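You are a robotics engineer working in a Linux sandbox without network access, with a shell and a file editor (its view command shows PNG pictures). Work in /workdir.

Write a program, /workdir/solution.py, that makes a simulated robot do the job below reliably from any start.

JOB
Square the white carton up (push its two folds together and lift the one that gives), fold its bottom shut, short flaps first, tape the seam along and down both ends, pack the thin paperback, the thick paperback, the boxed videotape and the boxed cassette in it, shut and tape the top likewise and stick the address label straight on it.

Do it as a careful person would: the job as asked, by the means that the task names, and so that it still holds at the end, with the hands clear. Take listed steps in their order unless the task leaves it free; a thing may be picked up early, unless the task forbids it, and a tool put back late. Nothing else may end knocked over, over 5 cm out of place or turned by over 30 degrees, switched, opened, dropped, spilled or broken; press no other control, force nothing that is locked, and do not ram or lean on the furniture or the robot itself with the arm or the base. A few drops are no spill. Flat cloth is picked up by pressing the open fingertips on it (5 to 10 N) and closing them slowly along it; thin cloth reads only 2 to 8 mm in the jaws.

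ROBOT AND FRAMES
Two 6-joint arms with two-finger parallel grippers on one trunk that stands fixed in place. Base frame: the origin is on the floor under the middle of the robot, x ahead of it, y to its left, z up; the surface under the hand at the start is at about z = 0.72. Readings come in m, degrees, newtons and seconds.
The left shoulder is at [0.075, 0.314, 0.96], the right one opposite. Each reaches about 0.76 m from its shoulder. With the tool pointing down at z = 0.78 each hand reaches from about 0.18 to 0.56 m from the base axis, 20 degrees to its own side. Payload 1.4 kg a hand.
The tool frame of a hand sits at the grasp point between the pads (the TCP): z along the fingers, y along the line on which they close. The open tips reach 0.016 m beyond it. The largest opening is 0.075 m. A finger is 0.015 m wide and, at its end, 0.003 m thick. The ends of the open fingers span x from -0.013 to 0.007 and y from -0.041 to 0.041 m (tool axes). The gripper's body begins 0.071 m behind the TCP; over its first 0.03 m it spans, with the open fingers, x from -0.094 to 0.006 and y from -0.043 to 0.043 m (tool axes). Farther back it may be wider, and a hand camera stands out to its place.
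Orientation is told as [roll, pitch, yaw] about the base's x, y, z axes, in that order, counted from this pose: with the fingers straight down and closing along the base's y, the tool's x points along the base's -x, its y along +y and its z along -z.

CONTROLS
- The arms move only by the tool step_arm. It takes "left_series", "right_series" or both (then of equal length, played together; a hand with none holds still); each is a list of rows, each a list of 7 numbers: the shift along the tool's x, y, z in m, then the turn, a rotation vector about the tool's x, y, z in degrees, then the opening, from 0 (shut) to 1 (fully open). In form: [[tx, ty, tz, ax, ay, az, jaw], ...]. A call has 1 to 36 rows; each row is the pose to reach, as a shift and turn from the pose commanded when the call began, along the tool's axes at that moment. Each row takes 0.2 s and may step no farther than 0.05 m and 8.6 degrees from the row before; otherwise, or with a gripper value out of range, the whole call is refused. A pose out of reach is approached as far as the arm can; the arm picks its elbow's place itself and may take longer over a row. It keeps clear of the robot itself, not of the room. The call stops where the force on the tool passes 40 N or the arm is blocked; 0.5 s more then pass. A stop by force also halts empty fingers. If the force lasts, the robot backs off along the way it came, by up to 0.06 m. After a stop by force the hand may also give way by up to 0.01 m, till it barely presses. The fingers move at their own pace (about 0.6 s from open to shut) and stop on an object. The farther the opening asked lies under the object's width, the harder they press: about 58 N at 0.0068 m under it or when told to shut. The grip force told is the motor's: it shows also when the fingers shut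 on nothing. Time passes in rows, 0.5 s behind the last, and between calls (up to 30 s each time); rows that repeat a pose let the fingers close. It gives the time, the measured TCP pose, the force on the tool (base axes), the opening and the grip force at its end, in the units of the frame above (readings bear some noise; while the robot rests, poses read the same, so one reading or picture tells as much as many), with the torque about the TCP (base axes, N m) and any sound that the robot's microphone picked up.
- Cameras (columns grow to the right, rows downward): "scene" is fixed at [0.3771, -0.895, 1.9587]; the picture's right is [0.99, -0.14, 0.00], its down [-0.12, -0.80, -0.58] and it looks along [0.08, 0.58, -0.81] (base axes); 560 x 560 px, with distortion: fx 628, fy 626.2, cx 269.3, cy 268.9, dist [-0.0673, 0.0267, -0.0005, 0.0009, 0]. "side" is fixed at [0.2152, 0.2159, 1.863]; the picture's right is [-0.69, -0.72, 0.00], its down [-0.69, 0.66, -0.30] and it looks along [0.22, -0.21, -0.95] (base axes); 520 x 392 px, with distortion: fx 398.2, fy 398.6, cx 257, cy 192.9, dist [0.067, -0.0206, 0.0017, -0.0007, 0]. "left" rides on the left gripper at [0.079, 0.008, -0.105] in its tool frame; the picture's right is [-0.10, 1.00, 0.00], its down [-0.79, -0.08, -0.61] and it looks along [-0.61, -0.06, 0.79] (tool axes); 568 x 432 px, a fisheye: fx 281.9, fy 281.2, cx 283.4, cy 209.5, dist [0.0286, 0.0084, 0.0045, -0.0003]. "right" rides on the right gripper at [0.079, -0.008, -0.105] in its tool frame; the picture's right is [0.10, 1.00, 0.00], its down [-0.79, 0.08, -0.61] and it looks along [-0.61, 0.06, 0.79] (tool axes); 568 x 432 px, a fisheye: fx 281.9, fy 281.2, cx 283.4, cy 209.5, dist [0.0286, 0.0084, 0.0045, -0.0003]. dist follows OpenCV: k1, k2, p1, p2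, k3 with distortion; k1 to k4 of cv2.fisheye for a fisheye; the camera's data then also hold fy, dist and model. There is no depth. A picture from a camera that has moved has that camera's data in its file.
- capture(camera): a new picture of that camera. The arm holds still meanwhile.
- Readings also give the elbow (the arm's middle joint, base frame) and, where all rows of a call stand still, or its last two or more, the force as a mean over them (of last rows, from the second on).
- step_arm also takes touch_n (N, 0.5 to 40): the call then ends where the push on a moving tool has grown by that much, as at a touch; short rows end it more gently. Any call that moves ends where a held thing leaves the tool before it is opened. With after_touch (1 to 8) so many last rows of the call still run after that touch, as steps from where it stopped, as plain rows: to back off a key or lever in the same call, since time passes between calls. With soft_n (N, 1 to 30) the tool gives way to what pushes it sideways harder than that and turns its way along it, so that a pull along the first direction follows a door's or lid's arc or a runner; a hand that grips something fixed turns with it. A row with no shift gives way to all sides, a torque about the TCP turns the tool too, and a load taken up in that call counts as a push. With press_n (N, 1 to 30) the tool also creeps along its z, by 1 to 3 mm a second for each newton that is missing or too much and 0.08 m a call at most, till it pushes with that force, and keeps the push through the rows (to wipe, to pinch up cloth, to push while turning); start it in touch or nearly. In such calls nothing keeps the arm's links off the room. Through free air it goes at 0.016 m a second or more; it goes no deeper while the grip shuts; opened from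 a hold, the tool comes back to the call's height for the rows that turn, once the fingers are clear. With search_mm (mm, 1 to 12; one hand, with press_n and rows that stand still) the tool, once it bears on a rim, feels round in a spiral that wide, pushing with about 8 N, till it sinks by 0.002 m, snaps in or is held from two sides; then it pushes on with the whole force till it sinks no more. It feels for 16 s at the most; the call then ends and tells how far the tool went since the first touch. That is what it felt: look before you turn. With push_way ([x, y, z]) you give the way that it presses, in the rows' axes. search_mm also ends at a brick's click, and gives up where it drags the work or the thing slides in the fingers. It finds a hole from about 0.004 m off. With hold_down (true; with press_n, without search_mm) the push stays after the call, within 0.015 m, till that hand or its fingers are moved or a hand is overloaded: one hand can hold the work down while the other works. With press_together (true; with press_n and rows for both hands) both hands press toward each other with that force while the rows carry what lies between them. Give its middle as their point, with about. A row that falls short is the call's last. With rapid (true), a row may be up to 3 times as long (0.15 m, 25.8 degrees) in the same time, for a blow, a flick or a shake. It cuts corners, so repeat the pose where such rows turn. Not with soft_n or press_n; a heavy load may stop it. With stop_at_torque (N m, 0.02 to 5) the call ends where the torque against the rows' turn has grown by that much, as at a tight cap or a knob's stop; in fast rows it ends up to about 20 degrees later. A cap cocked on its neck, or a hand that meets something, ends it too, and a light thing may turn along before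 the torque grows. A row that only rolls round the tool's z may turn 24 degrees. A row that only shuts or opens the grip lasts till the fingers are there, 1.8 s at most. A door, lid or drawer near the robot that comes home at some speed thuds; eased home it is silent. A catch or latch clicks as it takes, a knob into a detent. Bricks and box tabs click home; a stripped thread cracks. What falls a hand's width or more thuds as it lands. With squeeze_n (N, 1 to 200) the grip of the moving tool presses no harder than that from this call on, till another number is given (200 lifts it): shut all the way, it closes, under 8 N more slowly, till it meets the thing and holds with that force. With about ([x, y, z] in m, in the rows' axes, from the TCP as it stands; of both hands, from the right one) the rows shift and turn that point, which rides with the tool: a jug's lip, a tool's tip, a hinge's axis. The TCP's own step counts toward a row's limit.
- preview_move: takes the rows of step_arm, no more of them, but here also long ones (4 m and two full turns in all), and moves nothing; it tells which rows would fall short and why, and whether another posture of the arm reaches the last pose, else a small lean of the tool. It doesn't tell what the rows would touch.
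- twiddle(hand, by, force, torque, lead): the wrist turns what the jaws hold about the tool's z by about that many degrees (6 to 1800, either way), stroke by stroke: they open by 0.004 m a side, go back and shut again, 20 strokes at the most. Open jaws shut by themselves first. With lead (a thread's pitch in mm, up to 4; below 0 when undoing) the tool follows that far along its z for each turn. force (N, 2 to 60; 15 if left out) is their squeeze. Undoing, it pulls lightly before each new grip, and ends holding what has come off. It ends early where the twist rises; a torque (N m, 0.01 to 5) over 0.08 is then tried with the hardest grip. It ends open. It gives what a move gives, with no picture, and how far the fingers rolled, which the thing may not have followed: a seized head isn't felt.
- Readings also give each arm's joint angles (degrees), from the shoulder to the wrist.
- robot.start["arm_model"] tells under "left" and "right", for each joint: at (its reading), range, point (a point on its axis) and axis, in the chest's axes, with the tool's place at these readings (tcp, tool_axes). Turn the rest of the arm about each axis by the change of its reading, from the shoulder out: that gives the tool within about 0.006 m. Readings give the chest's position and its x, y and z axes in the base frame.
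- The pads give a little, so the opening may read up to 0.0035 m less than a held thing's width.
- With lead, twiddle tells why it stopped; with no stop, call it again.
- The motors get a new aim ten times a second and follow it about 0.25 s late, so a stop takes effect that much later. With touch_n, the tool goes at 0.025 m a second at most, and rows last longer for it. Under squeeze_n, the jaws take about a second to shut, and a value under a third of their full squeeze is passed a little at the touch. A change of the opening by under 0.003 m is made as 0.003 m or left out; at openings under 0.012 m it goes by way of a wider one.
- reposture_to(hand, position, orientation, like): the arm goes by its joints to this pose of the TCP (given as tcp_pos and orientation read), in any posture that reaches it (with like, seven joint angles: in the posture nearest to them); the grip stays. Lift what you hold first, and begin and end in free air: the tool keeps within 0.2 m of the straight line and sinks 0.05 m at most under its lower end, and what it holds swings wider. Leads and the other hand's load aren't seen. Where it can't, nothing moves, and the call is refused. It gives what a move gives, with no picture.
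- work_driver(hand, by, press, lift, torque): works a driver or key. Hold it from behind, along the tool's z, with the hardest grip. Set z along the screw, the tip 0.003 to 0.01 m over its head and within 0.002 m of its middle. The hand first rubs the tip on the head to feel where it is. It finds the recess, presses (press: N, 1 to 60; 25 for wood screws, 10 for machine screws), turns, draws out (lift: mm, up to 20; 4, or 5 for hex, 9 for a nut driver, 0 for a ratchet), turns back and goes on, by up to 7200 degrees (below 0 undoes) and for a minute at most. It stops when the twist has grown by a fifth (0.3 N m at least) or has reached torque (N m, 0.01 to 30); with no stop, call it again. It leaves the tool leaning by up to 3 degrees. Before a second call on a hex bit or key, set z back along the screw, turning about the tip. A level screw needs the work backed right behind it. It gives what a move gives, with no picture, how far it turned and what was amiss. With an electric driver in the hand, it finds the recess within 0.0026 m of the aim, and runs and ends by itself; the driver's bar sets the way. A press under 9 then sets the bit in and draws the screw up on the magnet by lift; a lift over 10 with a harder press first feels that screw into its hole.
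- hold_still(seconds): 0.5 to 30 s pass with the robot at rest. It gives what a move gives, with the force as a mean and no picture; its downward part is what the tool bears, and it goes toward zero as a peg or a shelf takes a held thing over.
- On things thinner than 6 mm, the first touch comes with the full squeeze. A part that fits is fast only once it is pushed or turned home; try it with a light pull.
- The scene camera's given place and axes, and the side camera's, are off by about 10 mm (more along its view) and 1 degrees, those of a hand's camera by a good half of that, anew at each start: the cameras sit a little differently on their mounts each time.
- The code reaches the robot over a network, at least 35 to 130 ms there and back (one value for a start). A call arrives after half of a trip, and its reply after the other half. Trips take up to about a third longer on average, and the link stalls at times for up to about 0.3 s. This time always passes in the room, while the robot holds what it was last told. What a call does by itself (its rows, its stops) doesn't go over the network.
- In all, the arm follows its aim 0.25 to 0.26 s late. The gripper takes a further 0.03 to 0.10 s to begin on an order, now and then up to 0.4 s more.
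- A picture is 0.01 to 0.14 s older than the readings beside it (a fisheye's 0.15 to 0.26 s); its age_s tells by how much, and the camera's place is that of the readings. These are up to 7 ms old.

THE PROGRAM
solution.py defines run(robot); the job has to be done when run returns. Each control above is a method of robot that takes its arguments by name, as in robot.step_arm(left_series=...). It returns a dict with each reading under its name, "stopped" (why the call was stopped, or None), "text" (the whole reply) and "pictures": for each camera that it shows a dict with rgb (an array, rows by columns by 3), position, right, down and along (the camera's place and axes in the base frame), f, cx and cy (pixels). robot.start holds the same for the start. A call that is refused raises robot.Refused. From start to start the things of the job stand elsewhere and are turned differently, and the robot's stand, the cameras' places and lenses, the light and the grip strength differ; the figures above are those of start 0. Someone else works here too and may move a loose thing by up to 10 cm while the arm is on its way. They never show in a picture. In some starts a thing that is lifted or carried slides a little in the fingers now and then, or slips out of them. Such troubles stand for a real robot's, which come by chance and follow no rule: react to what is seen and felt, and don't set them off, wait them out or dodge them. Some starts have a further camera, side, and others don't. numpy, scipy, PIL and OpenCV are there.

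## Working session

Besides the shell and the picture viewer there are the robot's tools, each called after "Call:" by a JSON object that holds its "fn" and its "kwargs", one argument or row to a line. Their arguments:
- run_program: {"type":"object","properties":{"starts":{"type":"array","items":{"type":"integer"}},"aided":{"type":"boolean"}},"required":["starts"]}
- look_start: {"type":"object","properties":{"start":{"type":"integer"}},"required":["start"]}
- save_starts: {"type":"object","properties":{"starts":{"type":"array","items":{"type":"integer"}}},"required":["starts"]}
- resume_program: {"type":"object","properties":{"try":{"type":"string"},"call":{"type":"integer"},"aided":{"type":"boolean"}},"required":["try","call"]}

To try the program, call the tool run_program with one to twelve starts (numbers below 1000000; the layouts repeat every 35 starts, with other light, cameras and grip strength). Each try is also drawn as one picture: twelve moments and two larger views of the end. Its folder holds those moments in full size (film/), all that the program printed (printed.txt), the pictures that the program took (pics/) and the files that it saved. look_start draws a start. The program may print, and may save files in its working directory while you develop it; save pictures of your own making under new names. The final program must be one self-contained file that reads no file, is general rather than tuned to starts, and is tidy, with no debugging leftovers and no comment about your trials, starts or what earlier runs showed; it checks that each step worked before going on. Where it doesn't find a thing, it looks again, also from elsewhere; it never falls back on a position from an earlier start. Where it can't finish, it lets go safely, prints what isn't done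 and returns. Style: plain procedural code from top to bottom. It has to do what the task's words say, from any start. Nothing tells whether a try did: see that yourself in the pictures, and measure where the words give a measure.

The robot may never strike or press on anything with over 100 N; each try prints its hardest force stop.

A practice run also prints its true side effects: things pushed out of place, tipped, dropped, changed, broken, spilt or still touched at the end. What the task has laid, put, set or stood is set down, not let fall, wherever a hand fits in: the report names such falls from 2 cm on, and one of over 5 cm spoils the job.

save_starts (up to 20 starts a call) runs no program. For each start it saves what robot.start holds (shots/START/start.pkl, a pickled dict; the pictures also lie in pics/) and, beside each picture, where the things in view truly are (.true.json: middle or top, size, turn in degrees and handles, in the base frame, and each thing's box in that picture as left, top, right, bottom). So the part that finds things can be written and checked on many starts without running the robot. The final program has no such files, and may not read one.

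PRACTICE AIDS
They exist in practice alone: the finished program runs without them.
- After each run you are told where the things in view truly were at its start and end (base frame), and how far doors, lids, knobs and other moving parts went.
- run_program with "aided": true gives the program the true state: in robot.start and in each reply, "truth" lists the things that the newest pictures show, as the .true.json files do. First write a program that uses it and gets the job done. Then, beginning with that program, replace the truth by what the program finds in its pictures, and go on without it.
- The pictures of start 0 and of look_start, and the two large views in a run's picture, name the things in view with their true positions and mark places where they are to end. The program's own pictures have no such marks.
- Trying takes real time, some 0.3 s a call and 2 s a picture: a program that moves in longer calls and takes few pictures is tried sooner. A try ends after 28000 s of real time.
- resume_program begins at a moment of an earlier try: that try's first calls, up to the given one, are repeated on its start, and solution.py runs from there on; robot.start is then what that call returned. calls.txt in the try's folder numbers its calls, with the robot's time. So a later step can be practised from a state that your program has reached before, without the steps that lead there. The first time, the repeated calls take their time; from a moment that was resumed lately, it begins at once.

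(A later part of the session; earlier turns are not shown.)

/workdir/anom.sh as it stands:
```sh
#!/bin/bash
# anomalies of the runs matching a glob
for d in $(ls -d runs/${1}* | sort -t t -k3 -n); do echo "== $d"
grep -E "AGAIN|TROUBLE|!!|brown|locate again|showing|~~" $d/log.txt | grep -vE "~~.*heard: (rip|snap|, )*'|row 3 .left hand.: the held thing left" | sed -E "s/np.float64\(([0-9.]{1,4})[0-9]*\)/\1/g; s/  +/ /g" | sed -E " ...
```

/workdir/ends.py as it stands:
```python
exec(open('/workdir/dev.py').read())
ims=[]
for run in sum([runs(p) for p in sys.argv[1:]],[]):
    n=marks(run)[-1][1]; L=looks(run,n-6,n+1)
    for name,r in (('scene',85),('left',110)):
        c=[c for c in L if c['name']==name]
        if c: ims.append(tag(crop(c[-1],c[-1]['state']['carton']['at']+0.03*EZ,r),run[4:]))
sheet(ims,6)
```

Call:
{"fn": "run_program", "kwargs": {
  "starts": [94,99,113,114,115,116,117,118,119,120,121,144],
  "aided": true
}}

```text
start 94: the program ran to its end; ended at 1258 s after 835 calls; force stops 0; side effects: none; picture: runs/121_start94/film.png
truly, at the start (base frame, m): thin paperback middle [0.615, 0.389, 0.782], turned 113.0 degrees; white carton inside top [0.46, 0.143, 0.798], turned -71.0 degrees; thick paperback middle [0.593, 0.44, 0.783], turned 113.0 degrees; boxed videotape middle [0.57, 0.495, 0.78], turned 113.0 degrees; boxed cassette middle [0.549, 0.543, 0.763], turned 113.0 degrees; address label middle [0.455, -0.408, 0.803], turned -88.0 degrees; white carton back bottom flap middle [0.466, -0.013, 0.731], turned to 0.0 degrees (shut 90.0, open 0.0); white carton front bottom flap middle [0.418, 0.129, 0.722], turned to 0.0 degrees (shut 90.0, open 0.0); white carton right bottom flap middle [0.481, -0.045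, 0.724], turned to -0.0 degrees (shut 90.0, open 0.0); white carton left bottom flap middle [0.411, 0.164, 0.728], turned to 0.0 degrees (shut 90.0, open 0.0); white carton back wall middle [0.562, 0.019, 0.731], turned to 178.0 degrees (shut 90.0, open 0.0); white carton right wall middle [0.573, -0.014, 0.724], turned to 2.0 degrees (shut 90.0, open 0.0); white carton left wall middle [0.503, 0.195, 0.728], turned to 2.0 degrees (shut 90.0, open 0.0); blue tape gun middle [0.514, -0.264, 0.757], turned 4.0 degrees
truly, at the end (base frame, m): white carton middle [0.51, -0.059, 0.785], turned -102.0 degrees; address label middle [0.415, -0.04, 0.85], turned -13.0 degrees; white carton right top flap middle [0.419, -0.115, 0.844], turned to 89.8 degrees (shut 90.0, open 0.0); white carton back top flap middle [0.397, -0.035, 0.848], turned to 90.1 degrees (shut 90.0, open 0.0); white carton right wall middle [0.411, -0.152, 0.785], turned to 89.7 degrees (shut 90.0, open 0.0); white carton left top flap middle [0.45, 0.029, 0.844], turned to 89.8 degrees (shut 90.0, open 0.0); white carton front top flap middle [0.473, -0.051, 0.848], turned to 90.1 degrees (shut 90.0, open 0.0); white carton back wall middle [0.359, -0.027, 0.785], turned to 90.3 degrees (shut 90.0, open 0.0); white carton left wall middle [0.458, 0.067, 0.785], turned to 89.7 degrees (shut 90.0, open 0.0); blue tape gun middle [0.511, -0.266, 0.757], turned 3.0 degrees; label feeder middle [0.481, -0.407, 0.765], turned -88.0 degrees; taping board middle [0.518, -0.338, 0.724], turned -88.0 degrees
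truly, parts that move: white carton back bottom flap turns from 90 (shut) to 0 (open) degrees: 0 at the start, -13.6 to 90.3 on the way, 90 at the end; white carton front bottom flap turns from 90 (shut) to 0 (open) degrees: 0 at the start, -4.5 to 90.3 on the way, 90 at the end; white carton right bottom flap turns from 90 (shut) to 0 (open) degrees: -0 at the start, -0 to 117.4 on the way, 89.7 at the end; white carton left bottom flap turns from 90 (shut) to 0 (open) degrees: 0 at the start, -2 to 105.6 on the way, 89.7 at the end; white carton back wall turns from 90 (shut) to 0 (open) degrees: 178 at the start, 45 to 178 on the way, 90.3 at the end; white carton right wall turns from 90 (shut) to 0 (open) degrees: 2 at the start, 2 to 135 on the way, 89.7 at the end; white carton left wall turns from 90 (shut) to 0 (open) degrees: 2 at the start, 2 to 135 on the way, 89.7 at the end; white carton left top flap turns from 90 (shut) to 0 (open) degrees: 0 at the start, -0.1 to 94.1 on the way, 89.8 at the end
The carton is packed, taped and labelled.

start 99: the program ran to its end; ended at 1181 s after 827 calls; force stops 0; side effects: none; picture: runs/121_start99/film.png
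truly, at the start (base frame, m): white carton middle [0.435, 0.138, 0.722], turned -62.0 degrees; thin paperback middle [0.309, 0.381, 0.782], turned 11.0 degrees; white carton inside top [0.385, 0.112, 0.798], turned -62.0 degrees; thick paperback middle [0.364, 0.392, 0.783], turned 11.0 degrees; boxed videotape middle [0.422, 0.403, 0.78], turned 11.0 degrees; boxed cassette middle [0.474, 0.413, 0.763], turned 11.0 degrees; address label middle [0.391, -0.41, 0.803], turned -90.0 degrees; white carton front bottom flap middle [0.346, 0.091, 0.722], turned to 0.0 degrees (shut 90.0, open 0.0); white carton left bottom flap middle [0.333, 0.124, 0.728], turned to 0.0 degrees (shut 90.0, open 0.0); white carton back bottom flap middle [0.416, -0.042, 0.731], turned to 0.0 degrees (shut 90.0, open 0.0); white carton left wall middle [0.419, 0.169, 0.728], turned to 2.0 degrees (shut 90.0, open 0.0); white carton back wall middle [0.505, 0.006, 0.731], turned to 178.0 degrees (shut 90.0, open 0.0); order rack middle [0.391, 0.397, 0.735], turned 11.0 degrees; white carton left top flap middle [0.505, 0.215, 0.728], turned to 0.0 degrees (shut 90.0, open 0.0); white carton front top flap middle [0.525, 0.186, 0.722], turned to 0.0 degrees (shut 90.0, open 0.0); blue tape gun middle [0.455, -0.268, 0.757], turned 2.0 degrees
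truly, at the end (base frame, m): white carton middle [0.476, -0.053, 0.785], turned -94.0 degrees; white carton inside top [0.4, -0.048, 0.728], turned -94.0 degrees; address label middle [0.381, -0.045, 0.85], turned -5.0 degrees; white carton right top flap middle [0.395, -0.121, 0.844], turned to 89.9 degrees (shut 90.0, open 0.0); white carton back top flap middle [0.361, -0.045, 0.848], turned to 90.2 degrees (shut 90.0, open 0.0); white carton right wall middle [0.392, -0.159, 0.785], turned to 89.9 degrees (shut 90.0, open 0.0); white carton left top flap middle [0.404, 0.026, 0.844], turned to 89.9 degrees (shut 90.0, open 0.0); white carton front top flap middle [0.438, -0.05, 0.848], turned to 90.1 degrees (shut 90.0, open 0.0); white carton back wall middle [0.323, -0.042, 0.785], turned to 90.1 degrees (shut 90.0, open 0.0); white carton left wall middle [0.407, 0.064, 0.785], turned to 89.9 degrees (shut 90.0, open 0.0); blue tape gun middle [0.452, -0.272, 0.757], turned 1.0 degrees; label feeder middle [0.416, -0.41, 0.765], turned -90.0 degrees; taping board middle [0.456, -0.342, 0.724], turned -90.0 degrees; order rack middle [0.391, 0.397, 0.735], turned 11.0 degrees
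truly, parts that move: white carton front bottom flap turns from 90 (shut) to 0 (open) degrees: 0 at the start, -4.1 to 90.3 on the way, 90 at the end; white carton left bottom flap turns from 90 (shut) to 0 (open) degrees: 0 at the start, -2.3 to 106.1 on the way, 89.7 at the end; white carton back bottom flap turns from 90 (shut) to 0 (open) degrees: 0 at the start, -16.7 to 90.3 on the way, 90 at the end; white carton left wall turns from 90 (shut) to 0 (open) degrees: 2 at the start, 2 to 135 on the way, 89.9 at the end; white carton back wall turns from 90 (shut) to 0 (open) degrees: 178 at the start, 45 to 178 on the way, 90.1 at the end; white carton left top flap turns from 90 (shut) to 0 (open) degrees: 0 at the start, 0 to 94.1 on the way, 89.9 at the end; white carton front top flap turns from 90 (shut) to 0 (open) degrees: 0 at the start, -15.1 to 90.3 on the way, 90.1 at the end; white carton right bottom flap turns from 90 (shut) to 0 (open) degrees: -0 at the start, -0 to 118.2 on the way, 89.7 at the end
The carton is packed, taped and labelled.

start 113: the program ran to its end; ended at 1336 s after 901 calls; force stops 0; side effects: none; picture: runs/121_start113/film.png
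truly, at the start (base frame, m): white carton middle [0.406, 0.115, 0.722], turned -94.0 degrees; thin paperback middle [0.517, 0.347, 0.782], turned 143.0 degrees; white carton inside top [0.349, 0.119, 0.798], turned -94.0 degrees; thick paperback middle [0.472, 0.38, 0.783], turned 143.0 degrees; boxed videotape middle [0.424, 0.416, 0.78], turned 143.0 degrees; boxed cassette middle [0.382, 0.448, 0.763], turned 143.0 degrees; address label middle [0.394, -0.394, 0.803], turned -92.0 degrees; white carton back bottom flap middle [0.295, -0.028, 0.731], turned to 0.0 degrees (shut 90.0, open 0.0); white carton back wall middle [0.397, -0.035, 0.731], turned to 178.0 degrees (shut 90.0, open 0.0); white carton front bottom flap middle [0.305, 0.122, 0.722], turned to 0.0 degrees (shut 90.0, open 0.0); white carton left bottom flap middle [0.311, 0.156, 0.728], turned to 0.0 degrees (shut 90.0, open 0.0); white carton left wall middle [0.409, 0.15, 0.728], turned to 2.0 degrees (shut 90.0, open 0.0); white carton back top flap middle [0.498, -0.041, 0.731], turned to 0.0 degrees (shut 90.0, open 0.0); white carton front top flap middle [0.507, 0.108, 0.722], turned to 0.0 degrees (shut 90.0, open 0.0); white carton left top flap middle [0.506, 0.144, 0.728], turned to 0.0 degrees (shut 90.0, open 0.0); blue tape gun middle [0.463, -0.255, 0.757], turned 0.0 degrees
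truly, at the end (base frame, m): white carton middle [0.496, -0.032, 0.785], turned -92.0 degrees; address label middle [0.4, -0.024, 0.85], turned -2.0 degrees; white carton right top flap middle [0.417, -0.103, 0.844], turned to 89.9 degrees (shut 90.0, open 0.0); white carton back top flap middle [0.38, -0.029, 0.848], turned to 90.2 degrees (shut 90.0, open 0.0); white carton left top flap middle [0.421, 0.044, 0.844], turned to 89.9 degrees (shut 90.0, open 0.0); white carton right wall middle [0.415, -0.142, 0.785], turned to 89.9 degrees (shut 90.0, open 0.0); white carton left wall middle [0.422, 0.082, 0.785], turned to 89.9 degrees (shut 90.0, open 0.0); white carton front top flap middle [0.457, -0.031, 0.848], turned to 90.1 degrees (shut 90.0, open 0.0); white carton back wall middle [0.342, -0.028, 0.785], turned to 90.1 degrees (shut 90.0, open 0.0); blue tape gun middle [0.463, -0.255, 0.757], turned -1.0 degrees; label feeder middle [0.42, -0.395, 0.765], turned -92.0 degrees; taping board middle [0.462, -0.329, 0.724], turned -92.0 degrees; order rack middle [0.45, 0.397, 0.735], turned 143.0 degrees
truly, parts that move: white carton back bottom flap turns from 90 (shut) to 0 (open) degrees: 0 at the start, -24.3 to 90.3 on the way, 90 at the end; white carton back wall turns from 90 (shut) to 0 (open) degrees: 178 at the start, 45 to 178 on the way, 90.1 at the end; white carton front bottom flap turns from 90 (shut) to 0 (open) degrees: 0 at the start, -3.7 to 90.3 on the way, 90.1 at the end; white carton left bottom flap turns from 90 (shut) to 0 (open) degrees: 0 at the start, 0 to 104.8 on the way, 89.7 at the end; white carton left wall turns from 90 (shut) to 0 (open) degrees: 2 at the start, 2 to 135.1 on the way, 89.9 at the end; white carton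 back top flap turns from 90 (shut) to 0 (open) degrees: 0 at the start, -0.8 to 90.3 on the way, 90.2 at the end; white carton front top flap turns from 90 (shut) to 0 (open) degrees: 0 at the start, -15.7 to 90.3 on the way, 90.1 at the end; white carton left top flap turns from 90 (shut) to 0 (open) degrees: 0 at the start, -0.5 to 94.1 on the way, 89.9 at the end
The carton is packed, taped and labelled.

start 114: the program ran to its end; ended at 1078 s after 785 calls; force stops 0; side effects: none; picture: runs/121_start114/film.png
truly, at the start (base frame, m): white carton middle [0.495, 0.045, 0.722], turned -90.0 degrees; thin paperback middle [0.639, 0.417, 0.782], turned -132.0 degrees; white carton inside top [0.437, 0.045, 0.798], turned -90.0 degrees; thick paperback middle [0.601, 0.375, 0.783], turned -132.0 degrees; boxed videotape middle [0.561, 0.331, 0.78], turned -132.0 degrees; boxed cassette middle [0.525, 0.292, 0.763], turned -132.0 degrees; address label middle [0.445, -0.448, 0.803], turned -90.0 degrees; white carton back bottom flap middle [0.393, -0.105, 0.731], turned to 0.0 degrees (shut 90.0, open 0.0); white carton right bottom flap middle [0.397, -0.14, 0.724], turned to -0.0 degrees (shut 90.0, open 0.0); white carton front bottom flap middle [0.393, 0.045, 0.722], turned to 0.0 degrees (shut 90.0, open 0.0); white carton left bottom flap middle [0.397, 0.08, 0.728], turned to 0.0 degrees (shut 90.0, open 0.0); white carton back wall middle [0.494, -0.105, 0.731], turned to 178.0 degrees (shut 90.0, open 0.0); white carton right wall middle [0.494, -0.14, 0.724], turned to 2.0 degrees (shut 90.0, open 0.0); white carton left wall middle [0.495, 0.08, 0.728], turned to 2.0 degrees (shut 90.0, open 0.0); white carton back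 top flap middle [0.596, -0.105, 0.731], turned to 0.0 degrees (shut 90.0, open 0.0); blue tape gun middle [0.508, -0.306, 0.757], turned 2.0 degrees
truly, at the end (base frame, m): white carton middle [0.518, -0.045, 0.785], turned -99.0 degrees; address label middle [0.426, -0.029, 0.85], turned -9.0 degrees; white carton right top flap middle [0.43, -0.106, 0.844], turned to 89.8 degrees (shut 90.0, open 0.0); white carton back top flap middle [0.403, -0.028, 0.848], turned to 90.2 degrees (shut 90.0, open 0.0); white carton right wall middle [0.424, -0.144, 0.785], turned to 89.4 degrees (shut 90.0, open 0.0); white carton left top flap middle [0.453, 0.039, 0.844], turned to 89.8 degrees (shut 90.0, open 0.0); white carton front top flap middle [0.48, -0.039, 0.848], turned to 90.1 degrees (shut 90.0, open 0.0); white carton back wall middle [0.366, -0.022, 0.785], turned to 90.6 degrees (shut 90.0, open 0.0); white carton left wall middle [0.459, 0.077, 0.785], turned to 89.4 degrees (shut 90.0, open 0.0); blue tape gun middle [0.506, -0.307, 0.757], turned 2.0 degrees; label feeder middle [0.471, -0.448, 0.765], turned -90.0 degrees; taping board middle [0.51, -0.38, 0.724], turned -90.0 degrees; order rack middle [0.585, 0.355, 0.735], turned -129.0 degrees
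truly, parts that move: white carton back bottom flap turns from 90 (shut) to 0 (open) degrees: 0 at the start, -15.5 to 90.3 on the way, 90 at the end; white carton right bottom flap turns from 90 (shut) to 0 (open) degrees: -0 at the start, -1.1 to 115.8 on the way, 89.7 at the end; white carton front bottom flap turns from 90 (shut) to 0 (open) degrees: 0 at the start, -4.4 to 90.3 on the way, 90 at the end; white carton left bottom flap turns from 90 (shut) to 0 (open) degrees: 0 at the start, -1.5 to 108.4 on the way, 89.7 at the end; white carton back wall turns from 90 (shut) to 0 (open) degrees: 178 at the start, 45 to 178 on the way, 90.6 at the end; white carton right wall turns from 90 (shut) to 0 (open) degrees: 2 at the start, 2 to 135.1 on the way, 89.4 at the end; white carton left wall turns from 90 (shut) to 0 (open) degrees: 2 at the start, 2 to 135.1 on the way, 89.4 at the end; white carton back top flap turns from 90 (shut) to 0 (open) degrees: 0 at the start, -1.4 to 90.3 on the way, 90.2 at the end
The carton is packed, taped and labelled.

start 115: the program ran to its end; ended at 1332 s after 959 calls; force stops 0; side effects: none; picture: runs/121_start115/film.png
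truly, at the start (base frame, m): white carton middle [0.428, 0.04, 0.722], turned -74.0 degrees; thin paperback middle [0.43, 0.245, 0.782], turned 103.0 degrees; white carton inside top [0.373, 0.024, 0.798], turned -74.0 degrees; thick paperback middle [0.417, 0.299, 0.783], turned 103.0 degrees; boxed videotape middle [0.403, 0.357, 0.78], turned 103.0 degrees; boxed cassette middle [0.391, 0.409, 0.763], turned 103.0 degrees; address label middle [0.387, -0.458, 0.803], turned -89.0 degrees; label feeder middle [0.413, -0.458, 0.765], turned -89.0 degrees; order rack middle [0.41, 0.327, 0.735], turned 103.0 degrees; taping board middle [0.45, -0.389, 0.724], turned -89.0 degrees; blue tape gun middle [0.448, -0.315, 0.757], turned 3.0 degrees; white carton left bottom flap middle [0.325, 0.047, 0.728], turned to 0.0 degrees (shut 90.0, open 0.0); white carton left wall middle [0.419, 0.073, 0.728], turned to 2.0 degrees (shut 90.0, open 0.0); white carton front bottom flap middle [0.331, 0.012, 0.722], turned to 0.0 degrees (shut 90.0, open 0.0); white carton left top flap middle [0.512, 0.1, 0.728], turned to 0.0 degrees (shut 90.0, open 0.0); white carton right bottom flap middle [0.385, -0.165, 0.724], turned to -0.0 degrees (shut 90.0, open 0.0)
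truly, at the end (base frame, m): white carton middle [0.497, -0.031, 0.785], turned -93.0 degrees; address label middle [0.404, -0.023, 0.85], turned -3.0 degrees; white carton right top flap middle [0.416, -0.101, 0.844], turned to 89.9 degrees (shut 90.0, open 0.0); white carton back top flap middle [0.382, -0.025, 0.848], turned to 90.2 degrees (shut 90.0, open 0.0); white carton right wall middle [0.414, -0.139, 0.785], turned to 89.8 degrees (shut 90.0, open 0.0); white carton left top flap middle [0.424, 0.046, 0.844], turned to 89.9 degrees (shut 90.0, open 0.0); white carton front top flap middle [0.459, -0.029, 0.848], turned to 90.2 degrees (shut 90.0, open 0.0); white carton left wall middle [0.426, 0.085, 0.785], turned to 89.8 degrees (shut 90.0, open 0.0); white carton back wall middle [0.344, -0.023, 0.785], turned to 90.2 degrees (shut 90.0, open 0.0); blue tape gun middle [0.443, -0.324, 0.757], turned 1.0 degrees; order rack middle [0.41, 0.326, 0.735], turned 103.0 degrees; taping board middle [0.451, -0.393, 0.724], turned -89.0 degrees; label feeder middle [0.413, -0.461, 0.765], turned -89.0 degrees
truly, parts that move: white carton left bottom flap turns from 90 (shut) to 0 (open) degrees: 0 at the start, 0 to 106.6 on the way, 89.7 at the end; white carton left wall turns from 90 (shut) to 0 (open) degrees: 2 at the start, 2 to 135.1 on the way, 89.8 at the end; white carton front bottom flap turns from 90 (shut) to 0 (open) degrees: 0 at the start, -3.1 to 90.3 on the way, 90.1 at the end; white carton left top flap turns from 90 (shut) to 0 (open) degrees: 0 at the start, -0.1 to 94.1 on the way, 89.9 at the end; white carton right bottom flap turns from 90 (shut) to 0 (open) degrees: -0 at the start, -0 to 118 on the way, 89.7 at the end;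 white carton back bottom flap turns from 90 (shut) to 0 (open) degrees: 0 at the start, -11.7 to 90.3 on the way, 90 at the end; white carton right wall turns from 90 (shut) to 0 (open) degrees: 2 at the start, 2 to 135.1 on the way, 89.8 at the end; white carton back wall turns from 90 (shut) to 0 (open) degrees: 178 at the start, 45 to 178 on the way, 90.2 at the end
The carton is packed, taped and labelled.

start 116: the program ran to its end; ended at 1056 s after 762 calls; force stops 0; side effects: none; picture: runs/121_start116/film.png
truly, at the start (base frame, m): white carton middle [0.448, 0.067, 0.722], turned -54.0 degrees; thin paperback middle [0.423, 0.429, 0.782], turned -76.0 degrees; white carton inside top [0.402, 0.034, 0.798], turned -54.0 degrees; thick paperback middle [0.436, 0.375, 0.783], turned -76.0 degrees; boxed videotape middle [0.451, 0.317, 0.78], turned -76.0 degrees; boxed cassette middle [0.463, 0.265, 0.763], turned -76.0 degrees; address label middle [0.436, -0.452, 0.803], turned -84.0 degrees; white carton left bottom flap middle [0.349, 0.038, 0.728], turned to 0.0 degrees (shut 90.0, open 0.0); white carton front bottom flap middle [0.366, 0.007, 0.722], turned to 0.0 degrees (shut 90.0, open 0.0); white carton back bottom flap middle [0.455, -0.113, 0.731], turned to 0.0 degrees (shut 90.0, open 0.0); white carton left wall middle [0.427, 0.096, 0.728], turned to 2.0 degrees (shut 90.0, open 0.0); white carton back wall middle [0.537, -0.053, 0.731], turned to 178.0 degrees (shut 90.0, open 0.0); order rack middle [0.443, 0.347, 0.735], turned -76.0 degrees; blue tape gun middle [0.484, -0.304, 0.757], turned 8.0 degrees; white carton left top flap middle [0.505, 0.154, 0.728], turned to 0.0 degrees (shut 90.0,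 open 0.0); white carton front top flap middle [0.529, 0.128, 0.722], turned to 0.0 degrees (shut 90.0, open 0.0)
truly, at the end (base frame, m): white carton middle [0.499, -0.039, 0.785], turned -94.0 degrees; address label middle [0.401, -0.034, 0.85], turned -4.0 degrees; white carton right top flap middle [0.417, -0.108, 0.844], turned to 89.9 degrees (shut 90.0, open 0.0); white carton back top flap middle [0.383, -0.032, 0.848], turned to 90.2 degrees (shut 90.0, open 0.0); white carton right wall middle [0.415, -0.146, 0.785], turned to 89.8 degrees (shut 90.0, open 0.0); white carton left top flap middle [0.427, 0.04, 0.844], turned to 89.9 degrees (shut 90.0, open 0.0); white carton left wall middle [0.429, 0.078, 0.785], turned to 89.8 degrees (shut 90.0, open 0.0); white carton front top flap middle [0.461, -0.036, 0.848], turned to 90.1 degrees (shut 90.0, open 0.0); white carton back wall middle [0.345, -0.029, 0.785], turned to 90.2 degrees (shut 90.0, open 0.0); blue tape gun middle [0.482, -0.307, 0.757], turned 8.0 degrees; order rack middle [0.443, 0.347, 0.735], turned -76.0 degrees; label feeder middle [0.462, -0.449, 0.765], turned -84.0 degrees; taping board middle [0.494, -0.377, 0.724], turned -84.0 degrees
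truly, parts that move: white carton left bottom flap turns from 90 (shut) to 0 (open) degrees: 0 at the start, -1.2 to 108 on the way, 89.7 at the end; white carton front bottom flap turns from 90 (shut) to 0 (open) degrees: 0 at the start, -3.6 to 90.3 on the way, 90.1 at the end; white carton back bottom flap turns from 90 (shut) to 0 (open) degrees: 0 at the start, -15.9 to 90.3 on the way, 90 at the end; white carton left wall turns from 90 (shut) to 0 (open) degrees: 2 at the start, 2 to 135 on the way, 89.8 at the end; white carton back wall turns from 90 (shut) to 0 (open) degrees: 178 at the start, 45 to 178 on the way, 90.2 at the end; white carton left top flap turns from 90 (shut) to 0 (open) degrees: 0 at the start, 0 to 94.1 on the way, 89.9 at the end; white carton front top flap turns from 90 (shut) to 0 (open) degrees: 0 at the start, -10.8 to 90.3 on the way, 90.1 at the end; white carton right bottom flap turns from 90 (shut) to 0 (open) degrees: -0 at the start, -0 to 121.8 on the way, 89.7 at the end
The carton is packed, taped and labelled.

start 117: the program ran to its end; ended at 1125 s after 777 calls; force stops 0; side effects: none; picture: runs/121_start117/film.png
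truly, at the start (base frame, m): white carton middle [0.495, 0.045, 0.722], turned -90.0 degrees; thin paperback middle [0.573, 0.428, 0.782], turned -94.0 degrees; white carton inside top [0.437, 0.045, 0.798], turned -90.0 degrees; thick paperback middle [0.569, 0.372, 0.783], turned -94.0 degrees; boxed videotape middle [0.565, 0.312, 0.78], turned -94.0 degrees; boxed cassette middle [0.562, 0.259, 0.763], turned -94.0 degrees; address label middle [0.445, -0.448, 0.803], turned -90.0 degrees; white carton back bottom flap middle [0.393, -0.105, 0.731], turned to 0.0 degrees (shut 90.0, open 0.0); white carton right bottom flap middle [0.397, -0.14, 0.724], turned to -0.0 degrees (shut 90.0, open 0.0); white carton front bottom flap middle [0.393, 0.045, 0.722], turned to 0.0 degrees (shut 90.0, open 0.0); white carton left bottom flap middle [0.397, 0.08, 0.728], turned to 0.0 degrees (shut 90.0, open 0.0); white carton back wall middle [0.494, -0.105, 0.731], turned to 178.0 degrees (shut 90.0, open 0.0); white carton right wall middle [0.494, -0.14, 0.724], turned to 2.0 degrees (shut 90.0, open 0.0); white carton left wall middle [0.495, 0.08, 0.728], turned to 2.0 degrees (shut 90.0, open 0.0); white carton back top flap middle [0.596, -0.105, 0.731], turned to 0.0 degrees (shut 90.0, open 0.0); blue tape gun middle [0.508, -0.306, 0.757], turned 2.0 degrees
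truly, at the end (base frame, m): white carton middle [0.522, -0.032, 0.785], turned -97.0 degrees; address label middle [0.427, -0.021, 0.85], turned -9.0 degrees; white carton right top flap middle [0.436, -0.095, 0.844], turned to 89.8 degrees (shut 90.0, open 0.0); white carton right wall middle [0.431, -0.133, 0.785], turned to 89.8 degrees (shut 90.0, open 0.0); white carton back top flap middle [0.407, -0.017, 0.848], turned to 90.2 degrees (shut 90.0, open 0.0); white carton left top flap middle [0.455, 0.051, 0.844], turned to 89.8 degrees (shut 90.0, open 0.0); white carton left wall middle [0.46, 0.089, 0.785], turned to 89.8 degrees (shut 90.0, open 0.0); white carton front top flap middle [0.484, -0.027, 0.848], turned to 90.1 degrees (shut 90.0, open 0.0); white carton back wall middle [0.369, -0.012, 0.785], turned to 90.2 degrees (shut 90.0, open 0.0); blue tape gun middle [0.504, -0.308, 0.757], turned 2.0 degrees; label feeder middle [0.471, -0.448, 0.765], turned -90.0 degrees; taping board middle [0.51, -0.38, 0.724], turned -90.0 degrees; order rack middle [0.567, 0.344, 0.735], turned -94.0 degrees
truly, parts that move: white carton back bottom flap turns from 90 (shut) to 0 (open) degrees: 0 at the start, -19.8 to 90.3 on the way, 90 at the end; white carton right bottom flap turns from 90 (shut) to 0 (open) degrees: -0 at the start, -1.4 to 118.5 on the way, 89.7 at the end; white carton front bottom flap turns from 90 (shut) to 0 (open) degrees: 0 at the start, -3 to 90.3 on the way, 90 at the end; white carton left bottom flap turns from 90 (shut) to 0 (open) degrees: 0 at the start, 0 to 106 on the way, 89.7 at the end; white carton back wall turns from 90 (shut) to 0 (open) degrees: 178 at the start, 45 to 178 on the way, 90.2 at the end; white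 carton right wall turns from 90 (shut) to 0 (open) degrees: 2 at the start, 2 to 135.1 on the way, 89.8 at the end; white carton left wall turns from 90 (shut) to 0 (open) degrees: 2 at the start, 2 to 135.1 on the way, 89.8 at the end; white carton back top flap turns from 90 (shut) to 0 (open) degrees: 0 at the start, -1.9 to 90.3 on the way, 90.2 at the end
The carton is packed, taped and labelled.

start 118: the program ran to its end; ended at 1399 s after 870 calls; force stops 0; side effects: none; picture: runs/121_start118/film.png
truly, at the start (base frame, m): white carton middle [0.506, 0.174, 0.722], turned -64.0 degrees; thin paperback middle [0.318, 0.458, 0.782], turned -13.0 degrees; white carton inside top [0.455, 0.15, 0.798], turned -64.0 degrees; thick paperback middle [0.373, 0.445, 0.783], turned -13.0 degrees; boxed videotape middle [0.431, 0.432, 0.78], turned -13.0 degrees; boxed cassette middle [0.482, 0.42, 0.763], turned -13.0 degrees; address label middle [0.424, -0.37, 0.803], turned -88.0 degrees; label feeder middle [0.45, -0.369, 0.765], turned -88.0 degrees; taping board middle [0.487, -0.3, 0.724], turned -88.0 degrees; blue tape gun middle [0.483, -0.226, 0.757], turned 4.0 degrees; white carton right bottom flap middle [0.499, -0.035, 0.724], turned to -0.0 degrees (shut 90.0, open 0.0); white carton back bottom flap middle [0.48, -0.005, 0.731], turned to 0.0 degrees (shut 90.0, open 0.0); order rack middle [0.4, 0.439, 0.735], turned -13.0 degrees; white carton back wall middle [0.571, 0.039, 0.731], turned to 178.0 degrees (shut 90.0, open 0.0); orange t-shirt middle [0.791, -0.402, 0.752], its own corners (two of the hem, then the upper outer ends) [[0.795, -0.481, 0.721], [0.787, -0.409, 0.721], [0.889, -0.353, 0.721],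 [0.714, -0.457, 0.721]], the middle of its top edge [0.813, -0.318, 0.725], 20% lying open
truly, at the end (base frame, m): address label middle [0.401, -0.017, 0.85], turned -3.0 degrees; white carton right top flap middle [0.417, -0.09, 0.844], turned to 89.8 degrees (shut 90.0, open 0.0); white carton left top flap middle [0.424, 0.057, 0.844], turned to 89.8 degrees (shut 90.0, open 0.0); white carton back top flap middle [0.382, -0.014, 0.848], turned to 90.1 degrees (shut 90.0, open 0.0); white carton right wall middle [0.415, -0.128, 0.785], turned to 89.8 degrees (shut 90.0, open 0.0); white carton left wall middle [0.426, 0.096, 0.785], turned to 89.8 degrees (shut 90.0, open 0.0); white carton front top flap middle [0.459, -0.018, 0.848], turned to 90.1 degrees (shut 90.0, open 0.0); white carton back wall middle [0.344, -0.012, 0.785], turned to 90.2 degrees (shut 90.0, open 0.0); blue tape gun middle [0.48, -0.228, 0.757], turned 3.0 degrees; label feeder middle [0.45, -0.369, 0.765], turned -88.0 degrees; taping board middle [0.487, -0.3, 0.724], turned -88.0 degrees; order rack middle [0.402, 0.439, 0.735], turned -14.0 degrees
truly, parts that move: white carton right bottom flap turns from 90 (shut) to 0 (open) degrees: -0 at the start, -0 to 121.7 on the way, 89.7 at the end; white carton back bottom flap turns from 90 (shut) to 0 (open) degrees: 0 at the start, -12.9 to 90.3 on the way, 90 at the end; white carton back wall turns from 90 (shut) to 0 (open) degrees: 178 at the start, 45 to 178 on the way, 90.2 at the end; white carton left bottom flap turns from 90 (shut) to 0 (open) degrees: 0 at the start, 0 to 104.3 on the way, 89.7 at the end; white carton front bottom flap turns from 90 (shut) to 0 (open) degrees: 0 at the start, -4.7 to 90.3 on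 the way, 90 at the end; white carton left wall turns from 90 (shut) to 0 (open) degrees: 2 at the start, 2 to 135 on the way, 89.8 at the end; white carton left top flap turns from 90 (shut) to 0 (open) degrees: 0 at the start, 0 to 94.1 on the way, 89.8 at the end; white carton front top flap turns from 90 (shut) to 0 (open) degrees: 0 at the start, -11.4 to 90.3 on the way, 90.1 at the end
The carton is packed, taped and labelled.

start 119: the program ran to its end; ended at 1299 s after 880 calls; force stops 0; side effects: none; picture: runs/121_start119/film.png
truly, at the start (base frame, m): white carton middle [0.487, 0.041, 0.722], turned -80.0 degrees; thin paperback middle [0.624, 0.331, 0.782], turned -178.0 degrees; white carton inside top [0.43, 0.032, 0.798], turned -80.0 degrees; thick paperback middle [0.568, 0.329, 0.783], turned -178.0 degrees; boxed videotape middle [0.509, 0.327, 0.78], turned -178.0 degrees; boxed cassette middle [0.456, 0.325, 0.763], turned -178.0 degrees; address label middle [0.44, -0.452, 0.803], turned -87.0 degrees; white carton back bottom flap middle [0.412, -0.123, 0.731], turned to 0.0 degrees (shut 90.0, open 0.0); white carton front bottom flap middle [0.387, 0.025, 0.722], turned to 0.0 degrees (shut 90.0, open 0.0); white carton left bottom flap middle [0.385, 0.06, 0.728], turned to 0.0 degrees (shut 90.0, open 0.0); white carton back wall middle [0.511, -0.106, 0.731], turned to 178.0 degrees (shut 90.0, open 0.0); white carton left wall middle [0.481, 0.076, 0.728], turned to 2.0 degrees (shut 90.0, open 0.0); blue tape gun middle [0.497, -0.307, 0.757], turned 5.0 degrees; white carton back top flap middle [0.611, -0.09, 0.731], turned to 0.0 degrees (shut 90.0, open 0.0); white carton left top flap middle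 [0.577, 0.092, 0.728], turned to 0.0 degrees (shut 90.0, open 0.0); white carton front top flap middle [0.587, 0.058, 0.722], turned to 0.0 degrees (shut 90.0, open 0.0)
truly, at the end (base frame, m): white carton middle [0.526, -0.034, 0.785], turned -100.0 degrees; address label middle [0.43, -0.021, 0.85], turned -10.0 degrees; white carton right top flap middle [0.438, -0.094, 0.844], turned to 89.9 degrees (shut 90.0, open 0.0); white carton right wall middle [0.431, -0.131, 0.785], turned to 89.8 degrees (shut 90.0, open 0.0); white carton back top flap middle [0.413, -0.015, 0.848], turned to 90.2 degrees (shut 90.0, open 0.0); white carton left top flap middle [0.463, 0.051, 0.844], turned to 89.9 degrees (shut 90.0, open 0.0); white carton left wall middle [0.47, 0.089, 0.785], turned to 89.8 degrees (shut 90.0, open 0.0); white carton front top flap middle [0.489, -0.028, 0.848], turned to 90.1 degrees (shut 90.0, open 0.0); white carton back wall middle [0.375, -0.008, 0.785], turned to 90.2 degrees (shut 90.0, open 0.0); blue tape gun middle [0.49, -0.31, 0.757], turned 4.0 degrees; order rack middle [0.533, 0.327, 0.735], turned -178.0 degrees; label feeder middle [0.466, -0.451, 0.765], turned -87.0 degrees; taping board middle [0.502, -0.381, 0.724], turned -87.0 degrees
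truly, parts that move: white carton back bottom flap turns from 90 (shut) to 0 (open) degrees: 0 at the start, -19 to 90.3 on the way, 90 at the end; white carton front bottom flap turns from 90 (shut) to 0 (open) degrees: 0 at the start, -3.2 to 90.3 on the way, 90 at the end; white carton left bottom flap turns from 90 (shut) to 0 (open) degrees: 0 at the start, -1.6 to 106.7 on the way, 89.7 at the end; white carton back wall turns from 90 (shut) to 0 (open) degrees: 178 at the start, 45 to 178 on the way, 90.2 at the end; white carton left wall turns from 90 (shut) to 0 (open) degrees: 2 at the start, 2 to 135 on the way, 89.8 at the end; white carton back top flap turns from 90 (shut) to 0 (open) degrees: 0 at the start, -1 to 90.3 on the way, 90.2 at the end; white carton left top flap turns from 90 (shut) to 0 (open) degrees: 0 at the start, 0 to 94.1 on the way, 89.9 at the end; white carton front top flap turns from 90 (shut) to 0 (open) degrees: 0 at the start, -11.3 to 90.3 on the way, 90.1 at the end
The carton is packed, taped and labelled.

start 120: the program ran to its end; ended at 1160 s after 818 calls; force stops 0; side effects: none; picture: runs/121_start120/film.png
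truly, at the start (base frame, m): white carton middle [0.484, 0.135, 0.722], turned -65.0 degrees; thin paperback middle [0.465, 0.397, 0.782], turned -179.0 degrees; white carton inside top [0.432, 0.111, 0.798], turned -65.0 degrees; thick paperback middle [0.409, 0.396, 0.783], turned -179.0 degrees; boxed videotape middle [0.35, 0.396, 0.78], turned -179.0 degrees; boxed cassette middle [0.297, 0.395, 0.763], turned -179.0 degrees; address label middle [0.397, -0.404, 0.803], turned -92.0 degrees; white carton front bottom flap middle [0.393, 0.092, 0.722], turned to 0.0 degrees (shut 90.0, open 0.0); white carton left bottom flap middle [0.381, 0.125, 0.728], turned to 0.0 degrees (shut 90.0, open 0.0); white carton back bottom flap middle [0.457, -0.044, 0.731], turned to 0.0 degrees (shut 90.0, open 0.0); order rack middle [0.381, 0.396, 0.735], turned -179.0 degrees; white carton left wall middle [0.469, 0.167, 0.728], turned to 2.0 degrees (shut 90.0, open 0.0); white carton back wall middle [0.548, 0.0, 0.731], turned to 178.0 degrees (shut 90.0, open 0.0); blue tape gun middle [0.466, -0.265, 0.757], turned 0.0 degrees; white carton left top flap middle [0.557, 0.209, 0.728], turned to 0.0 degrees (shut 90.0, open 0.0); white carton front top flap middle [0.576, 0.179, 0.722], turned to 0.0 degrees (shut 90.0, open 0.0)
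truly, at the end (base frame, m): white carton middle [0.496, -0.028, 0.785], turned -94.0 degrees; address label middle [0.402, -0.019, 0.85], turned -5.0 degrees; white carton right top flap middle [0.415, -0.097, 0.844], turned to 89.9 degrees (shut 90.0, open 0.0); white carton back top flap middle [0.381, -0.021, 0.848], turned to 90.2 degrees (shut 90.0, open 0.0); white carton left top flap middle [0.424, 0.05, 0.844], turned to 89.9 degrees (shut 90.0, open 0.0); white carton right wall middle [0.412, -0.135, 0.785], turned to 89.7 degrees (shut 90.0, open 0.0); white carton left wall middle [0.427, 0.088, 0.785], turned to 89.7 degrees (shut 90.0, open 0.0); white carton front top flap middle [0.458, -0.025, 0.848], turned to 90.1 degrees (shut 90.0, open 0.0); white carton back wall middle [0.343, -0.018, 0.785], turned to 90.3 degrees (shut 90.0, open 0.0); blue tape gun middle [0.461, -0.277, 0.757], turned -1.0 degrees; label feeder middle [0.423, -0.405, 0.765], turned -92.0 degrees; order rack middle [0.381, 0.396, 0.735], turned -179.0 degrees; taping board middle [0.465, -0.339, 0.724], turned -92.0 degrees
truly, parts that move: white carton front bottom flap turns from 90 (shut) to 0 (open) degrees: 0 at the start, -4.5 to 90.3 on the way, 90.1 at the end; white carton left bottom flap turns from 90 (shut) to 0 (open) degrees: 0 at the start, 0 to 104.4 on the way, 89.7 at the end; white carton back bottom flap turns from 90 (shut) to 0 (open) degrees: 0 at the start, -14.4 to 90.3 on the way, 89.9 at the end; white carton left wall turns from 90 (shut) to 0 (open) degrees: 2 at the start, 2 to 135 on the way, 89.7 at the end; white carton back wall turns from 90 (shut) to 0 (open) degrees: 178 at the start, 45 to 178 on the way, 90.3 at the end; white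 carton left top flap turns from 90 (shut) to 0 (open) degrees: 0 at the start, -1.1 to 94.1 on the way, 89.9 at the end; white carton front top flap turns from 90 (shut) to 0 (open) degrees: 0 at the start, -11.5 to 90.3 on the way, 90.1 at the end; white carton right bottom flap turns from 90 (shut) to 0 (open) degrees: -0 at the start, -0 to 117.1 on the way, 89.7 at the end
The carton is packed, taped and labelled.

start 121: the program ran to its end; ended at 1105 s after 775 calls; force stops 1, the hardest at 40 N; side effects: none; picture: runs/121_start121/film.png
truly, at the start (base frame, m): white carton middle [0.395, 0.081, 0.722], turned -79.0 degrees; thin paperback middle [0.384, 0.371, 0.782], turned -17.0 degrees; white carton inside top [0.339, 0.07, 0.798], turned -79.0 degrees; thick paperback middle [0.438, 0.355, 0.783], turned -17.0 degrees; boxed videotape middle [0.495, 0.338, 0.78], turned -17.0 degrees; boxed cassette middle [0.545, 0.323, 0.763], turned -17.0 degrees; address label middle [0.439, -0.511, 0.803], turned -81.0 degrees; white carton back bottom flap middle [0.324, -0.086, 0.731], turned to 0.0 degrees (shut 90.0, open 0.0); white carton front bottom flap middle [0.295, 0.062, 0.722], turned to 0.0 degrees (shut 90.0, open 0.0); white carton left bottom flap middle [0.293, 0.097, 0.728], turned to 0.0 degrees (shut 90.0, open 0.0); white carton back wall middle [0.423, -0.066, 0.731], turned to 178.0 degrees (shut 90.0, open 0.0); white carton left wall middle [0.388, 0.115, 0.728], turned to 2.0 degrees (shut 90.0, open 0.0); white carton back top flap middle [0.523, -0.047, 0.731], turned to 0.0 degrees (shut 90.0, open 0.0); white carton front top flap middle [0.494, 0.1, 0.722], turned to 0.0 degrees (shut 90.0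, open 0.0); white carton left top flap middle [0.484, 0.134, 0.728], turned to 0.0 degrees (shut 90.0, open 0.0); order rack middle [0.464, 0.347, 0.735], turned -17.0 degrees
truly, at the end (base frame, m): white carton middle [0.51, -0.03, 0.785], turned -95.0 degrees; address label middle [0.414, -0.024, 0.85], turned -5.0 degrees; white carton right top flap middle [0.427, -0.097, 0.844], turned to 89.8 degrees (shut 90.0, open 0.0); white carton back top flap middle [0.395, -0.02, 0.848], turned to 90.2 degrees (shut 90.0, open 0.0); white carton left top flap middle [0.44, 0.05, 0.844], turned to 89.8 degrees (shut 90.0, open 0.0); white carton right wall middle [0.424, -0.135, 0.785], turned to 89.9 degrees (shut 90.0, open 0.0); white carton left wall middle [0.443, 0.088, 0.785], turned to 89.9 degrees (shut 90.0, open 0.0); white carton front top flap middle [0.472, -0.027, 0.848], turned to 90.1 degrees (shut 90.0, open 0.0); white carton back wall middle [0.357, -0.017, 0.785], turned to 90.1 degrees (shut 90.0, open 0.0); blue tape gun middle [0.476, -0.361, 0.757], turned 10.0 degrees; order rack middle [0.464, 0.347, 0.735], turned -17.0 degrees; taping board middle [0.493, -0.434, 0.724], turned -81.0 degrees; label feeder middle [0.465, -0.507, 0.765], turned -81.0 degrees
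truly, parts that move: white carton back bottom flap turns from 90 (shut) to 0 (open) degrees: 0 at the start, -21.2 to 90.3 on the way, 90 at the end; white carton front bottom flap turns from 90 (shut) to 0 (open) degrees: 0 at the start, -1.4 to 90.3 on the way, 90.1 at the end; white carton left bottom flap turns from 90 (shut) to 0 (open) degrees: 0 at the start, 0 to 105.5 on the way, 89.7 at the end; white carton back wall turns from 90 (shut) to 0 (open) degrees: 178 at the start, 45 to 178 on the way, 90.1 at the end; white carton left wall turns from 90 (shut) to 0 (open) degrees: 2 at the start, 2 to 135.1 on the way, 89.9 at the end; white carton back top flap turns from 90 (shut) to 0 (open) degrees: 0 at the start, -1.1 to 90.3 on the way, 90.2 at the end; white carton front top flap turns from 90 (shut) to 0 (open) degrees: 0 at the start, -12.4 to 90.3 on the way, 90.1 at the end; white carton left top flap turns from 90 (shut) to 0 (open) degrees: 0 at the start, 0 to 94.1 on the way, 89.8 at the end
The carton is packed, taped and labelled.

start 144: the program ran to its end; ended at 1143 s after 795 calls; force stops 0; side effects: none; picture: runs/121_start144/film.png
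truly, at the start (base frame, m): thin paperback middle [0.474, 0.432, 0.782], turned -22.0 degrees; white carton inside top [0.397, 0.113, 0.798], turned -101.0 degrees; thick paperback middle [0.526, 0.411, 0.783], turned -22.0 degrees; boxed videotape middle [0.581, 0.388, 0.78], turned -22.0 degrees; boxed cassette middle [0.63, 0.368, 0.763], turned -22.0 degrees; address label middle [0.398, -0.471, 0.803], turned -92.0 degrees; label feeder middle [0.424, -0.472, 0.765], turned -92.0 degrees; blue tape gun middle [0.468, -0.331, 0.757], turned 0.0 degrees; white carton left bottom flap middle [0.364, 0.155, 0.728], turned to 0.0 degrees (shut 90.0, open 0.0); taping board middle [0.466, -0.405, 0.724], turned -92.0 degrees; white carton front bottom flap middle [0.353, 0.122, 0.722], turned to 0.0 degrees (shut 90.0, open 0.0); white carton left wall middle [0.46, 0.136, 0.728], turned to 2.0 degrees (shut 90.0, open 0.0); order rack middle [0.552, 0.4, 0.735], turned -22.0 degrees; white carton back bottom flap middle [0.324, -0.025, 0.731], turned to 0.0 degrees (shut 90.0, open 0.0); white carton right bottom flap middle [0.321, -0.061, 0.724], turned to -0.0 degrees (shut 90.0, open 0.0); white carton right wall middle [0.416, -0.08, 0.724], turned to 2.0 degrees (shut 90.0, open 0.0)
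truly, at the end (base frame, m): white carton middle [0.492, -0.035, 0.785], turned -99.0 degrees; address label middle [0.395, -0.019, 0.85], turned -10.0 degrees; white carton right top flap middle [0.404, -0.096, 0.844], turned to 89.9 degrees (shut 90.0, open 0.0); white carton right wall middle [0.398, -0.133, 0.785], turned to 89.4 degrees (shut 90.0, open 0.0); white carton back top flap middle [0.378, -0.017, 0.848], turned to 90.2 degrees (shut 90.0, open 0.0); white carton left top flap middle [0.428, 0.05, 0.844], turned to 89.9 degrees (shut 90.0, open 0.0); white carton front top flap middle [0.454, -0.029, 0.848], turned to 90.1 degrees (shut 90.0, open 0.0); white carton left wall middle [0.434, 0.087, 0.785], turned to 89.4 degrees (shut 90.0, open 0.0); white carton back wall middle [0.34, -0.011, 0.785], turned to 90.6 degrees (shut 90.0, open 0.0); blue tape gun middle [0.461, -0.332, 0.757], turned -1.0 degrees; label feeder middle [0.424, -0.472, 0.765], turned -92.0 degrees; taping board middle [0.466, -0.405, 0.724], turned -92.0 degrees; order rack middle [0.545, 0.403, 0.735], turned -26.0 degrees
truly, parts that move: white carton left bottom flap turns from 90 (shut) to 0 (open) degrees: 0 at the start, -0.4 to 104.7 on the way, 89.7 at the end; white carton front bottom flap turns from 90 (shut) to 0 (open) degrees: 0 at the start, -3.3 to 90.3 on the way, 90.1 at the end; white carton left wall turns from 90 (shut) to 0 (open) degrees: 2 at the start, 2 to 135 on the way, 89.4 at the end; white carton back bottom flap turns from 90 (shut) to 0 (open) degrees: 0 at the start, -10.9 to 90.3 on the way, 90 at the end; white carton right bottom flap turns from 90 (shut) to 0 (open) degrees: -0 at the start, -0 to 120.5 on the way, 89.7 at the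 end; white carton right wall turns from 90 (shut) to 0 (open) degrees: 2 at the start, 2 to 135.1 on the way, 89.4 at the end; white carton back wall turns from 90 (shut) to 0 (open) degrees: 178 at the start, 45 to 178 on the way, 90.6 at the end; white carton back top flap turns from 90 (shut) to 0 (open) degrees: 0 at the start, 0 to 90.3 on the way, 90.2 at the end
The carton is packed, taped and labelled.
```

```bash
cd /workdir; W=150 ./anom.sh 121; rm -f v/a.png; python3 ends.py 121; grep -h "^   left" runs/121_*/log.txt | tr '\n' ' '; grep -h "^   stand" runs/121_*/log.txt | sed -E 's/ +/ /g' | cut -d']' -f1,2 | cut -d'[' -f2 | tr '\n' '|'
```

```text
== runs/121_start94
 brown [1.0, 1.0, 1.0]| brown [1.0, 1.0, 1.0]| showing 0.0|
== runs/121_start99
 brown [1.0, 1.0, 1.0]| brown [1.0, 1.0, 1.0]| showing 0.0|
== runs/121_start113
 brown [1.0, 1.0, 1.0]| brown [1.0, 1.0, 1.0]| showing 0.0|
== runs/121_start114
 brown [1.0, 1.0, 1.0]| brown [1.0, 1.0, 1.0]| showing 0.0|
== runs/121_start115
 brown [1.0, 1.0, 1.0]| brown [1.0, 1.0, 1.0]| showing 0.0|
== runs/121_start116
 brown [1.0, 1.0, 1.0]| brown [1.0, 1.0, 1.0]| showing 0.0|
== runs/121_start117
 brown [1.0, 1.0, 1.0]| brown [1.0, 1.0, 1.0]| showing 0.0|
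== runs/121_start118
 brown [1.0, 1.0, 1.0]| brown [1.0, 1.0, 1.0]| showing 0.0|
== runs/121_start119
 brown [1.0, 1.0, 1.0]| brown [1.0, 1.0, 1.0]| showing 0.0|
== runs/121_start120
 brown [1.0, 1.0, 1.0]| brown [1.0, 1.0, 1.0]| showing 0.0|
== runs/121_start121
 !! call 213 row 6 (right hand): passed its limit at 40 N (the readings are from after the stop)| brown [1.0, 1.0, 1.0]| brown [1.0, 1.0, 1.0]| showing 0.0|
== runs/121_start144
 brown [1.0, 1.0, 1.0]| brown [1.0, 1.0, 1.0]| showing 0.0|
   left 0.551 0.0872    left 0.5647 0.1252    left 0.5909 0.1442    left 0.5118 0.1433    left 0.4718 0.0777    left 0.5579 0.1169    left 0.4806 0.1191    left 0.4871 0.1044    left 0.3931 0.1248    left 0.4483 0.1035    left 0.2664 0.1224    left 0.5846 0.1349  0.0285 34.1833 41.9091] 0.0181 | 0.0283 29.3274 29.3077] 0.0222 | 0.0297 40.2356 33.6892] 0.0226 | 0.0298 33.3796 29.2974] 0.0231 | 0.03 40. 28. ] 0.025 | 0.0297 36.0191 30.2719] 0.0233 | 0.03 40. 28. ] 0.025 | 0.0299 29.6752 30.3571] 0.022 | 0.0305 39.508 32.0225] 0.0232 | 0.0302 39.8377 34.933 ] 0.0222 | 0.03 43.1848 27.9056] 0.0243 | 0.0302 39.2708 34.7198] 0.0221 | 0.0292 39.3526 29.6145] 0.0241 | 0.0299 34.4252 30.3571] 0.0229 | 0.0302 39.5877 33.9433] 0.0225 | 0.0298 28.85 32.8464] 0.0208 | 0.03 39.4398 39.3496] 0.0203 | 0.0273 37.18 31.6721] 0.0227 | 0.0299 29.7869 31.4978] 0.0216 | 0.0298 27.8325 29.2974] 0.022 | 0.03 40. 28. ] 0.025 | 0.0297 37.655 33.3888] 0.0223 | 0.0197 39.9923 35.78 ] 0.0209 | 0.0297 36.8578 33.3888] 0.0222 |
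```

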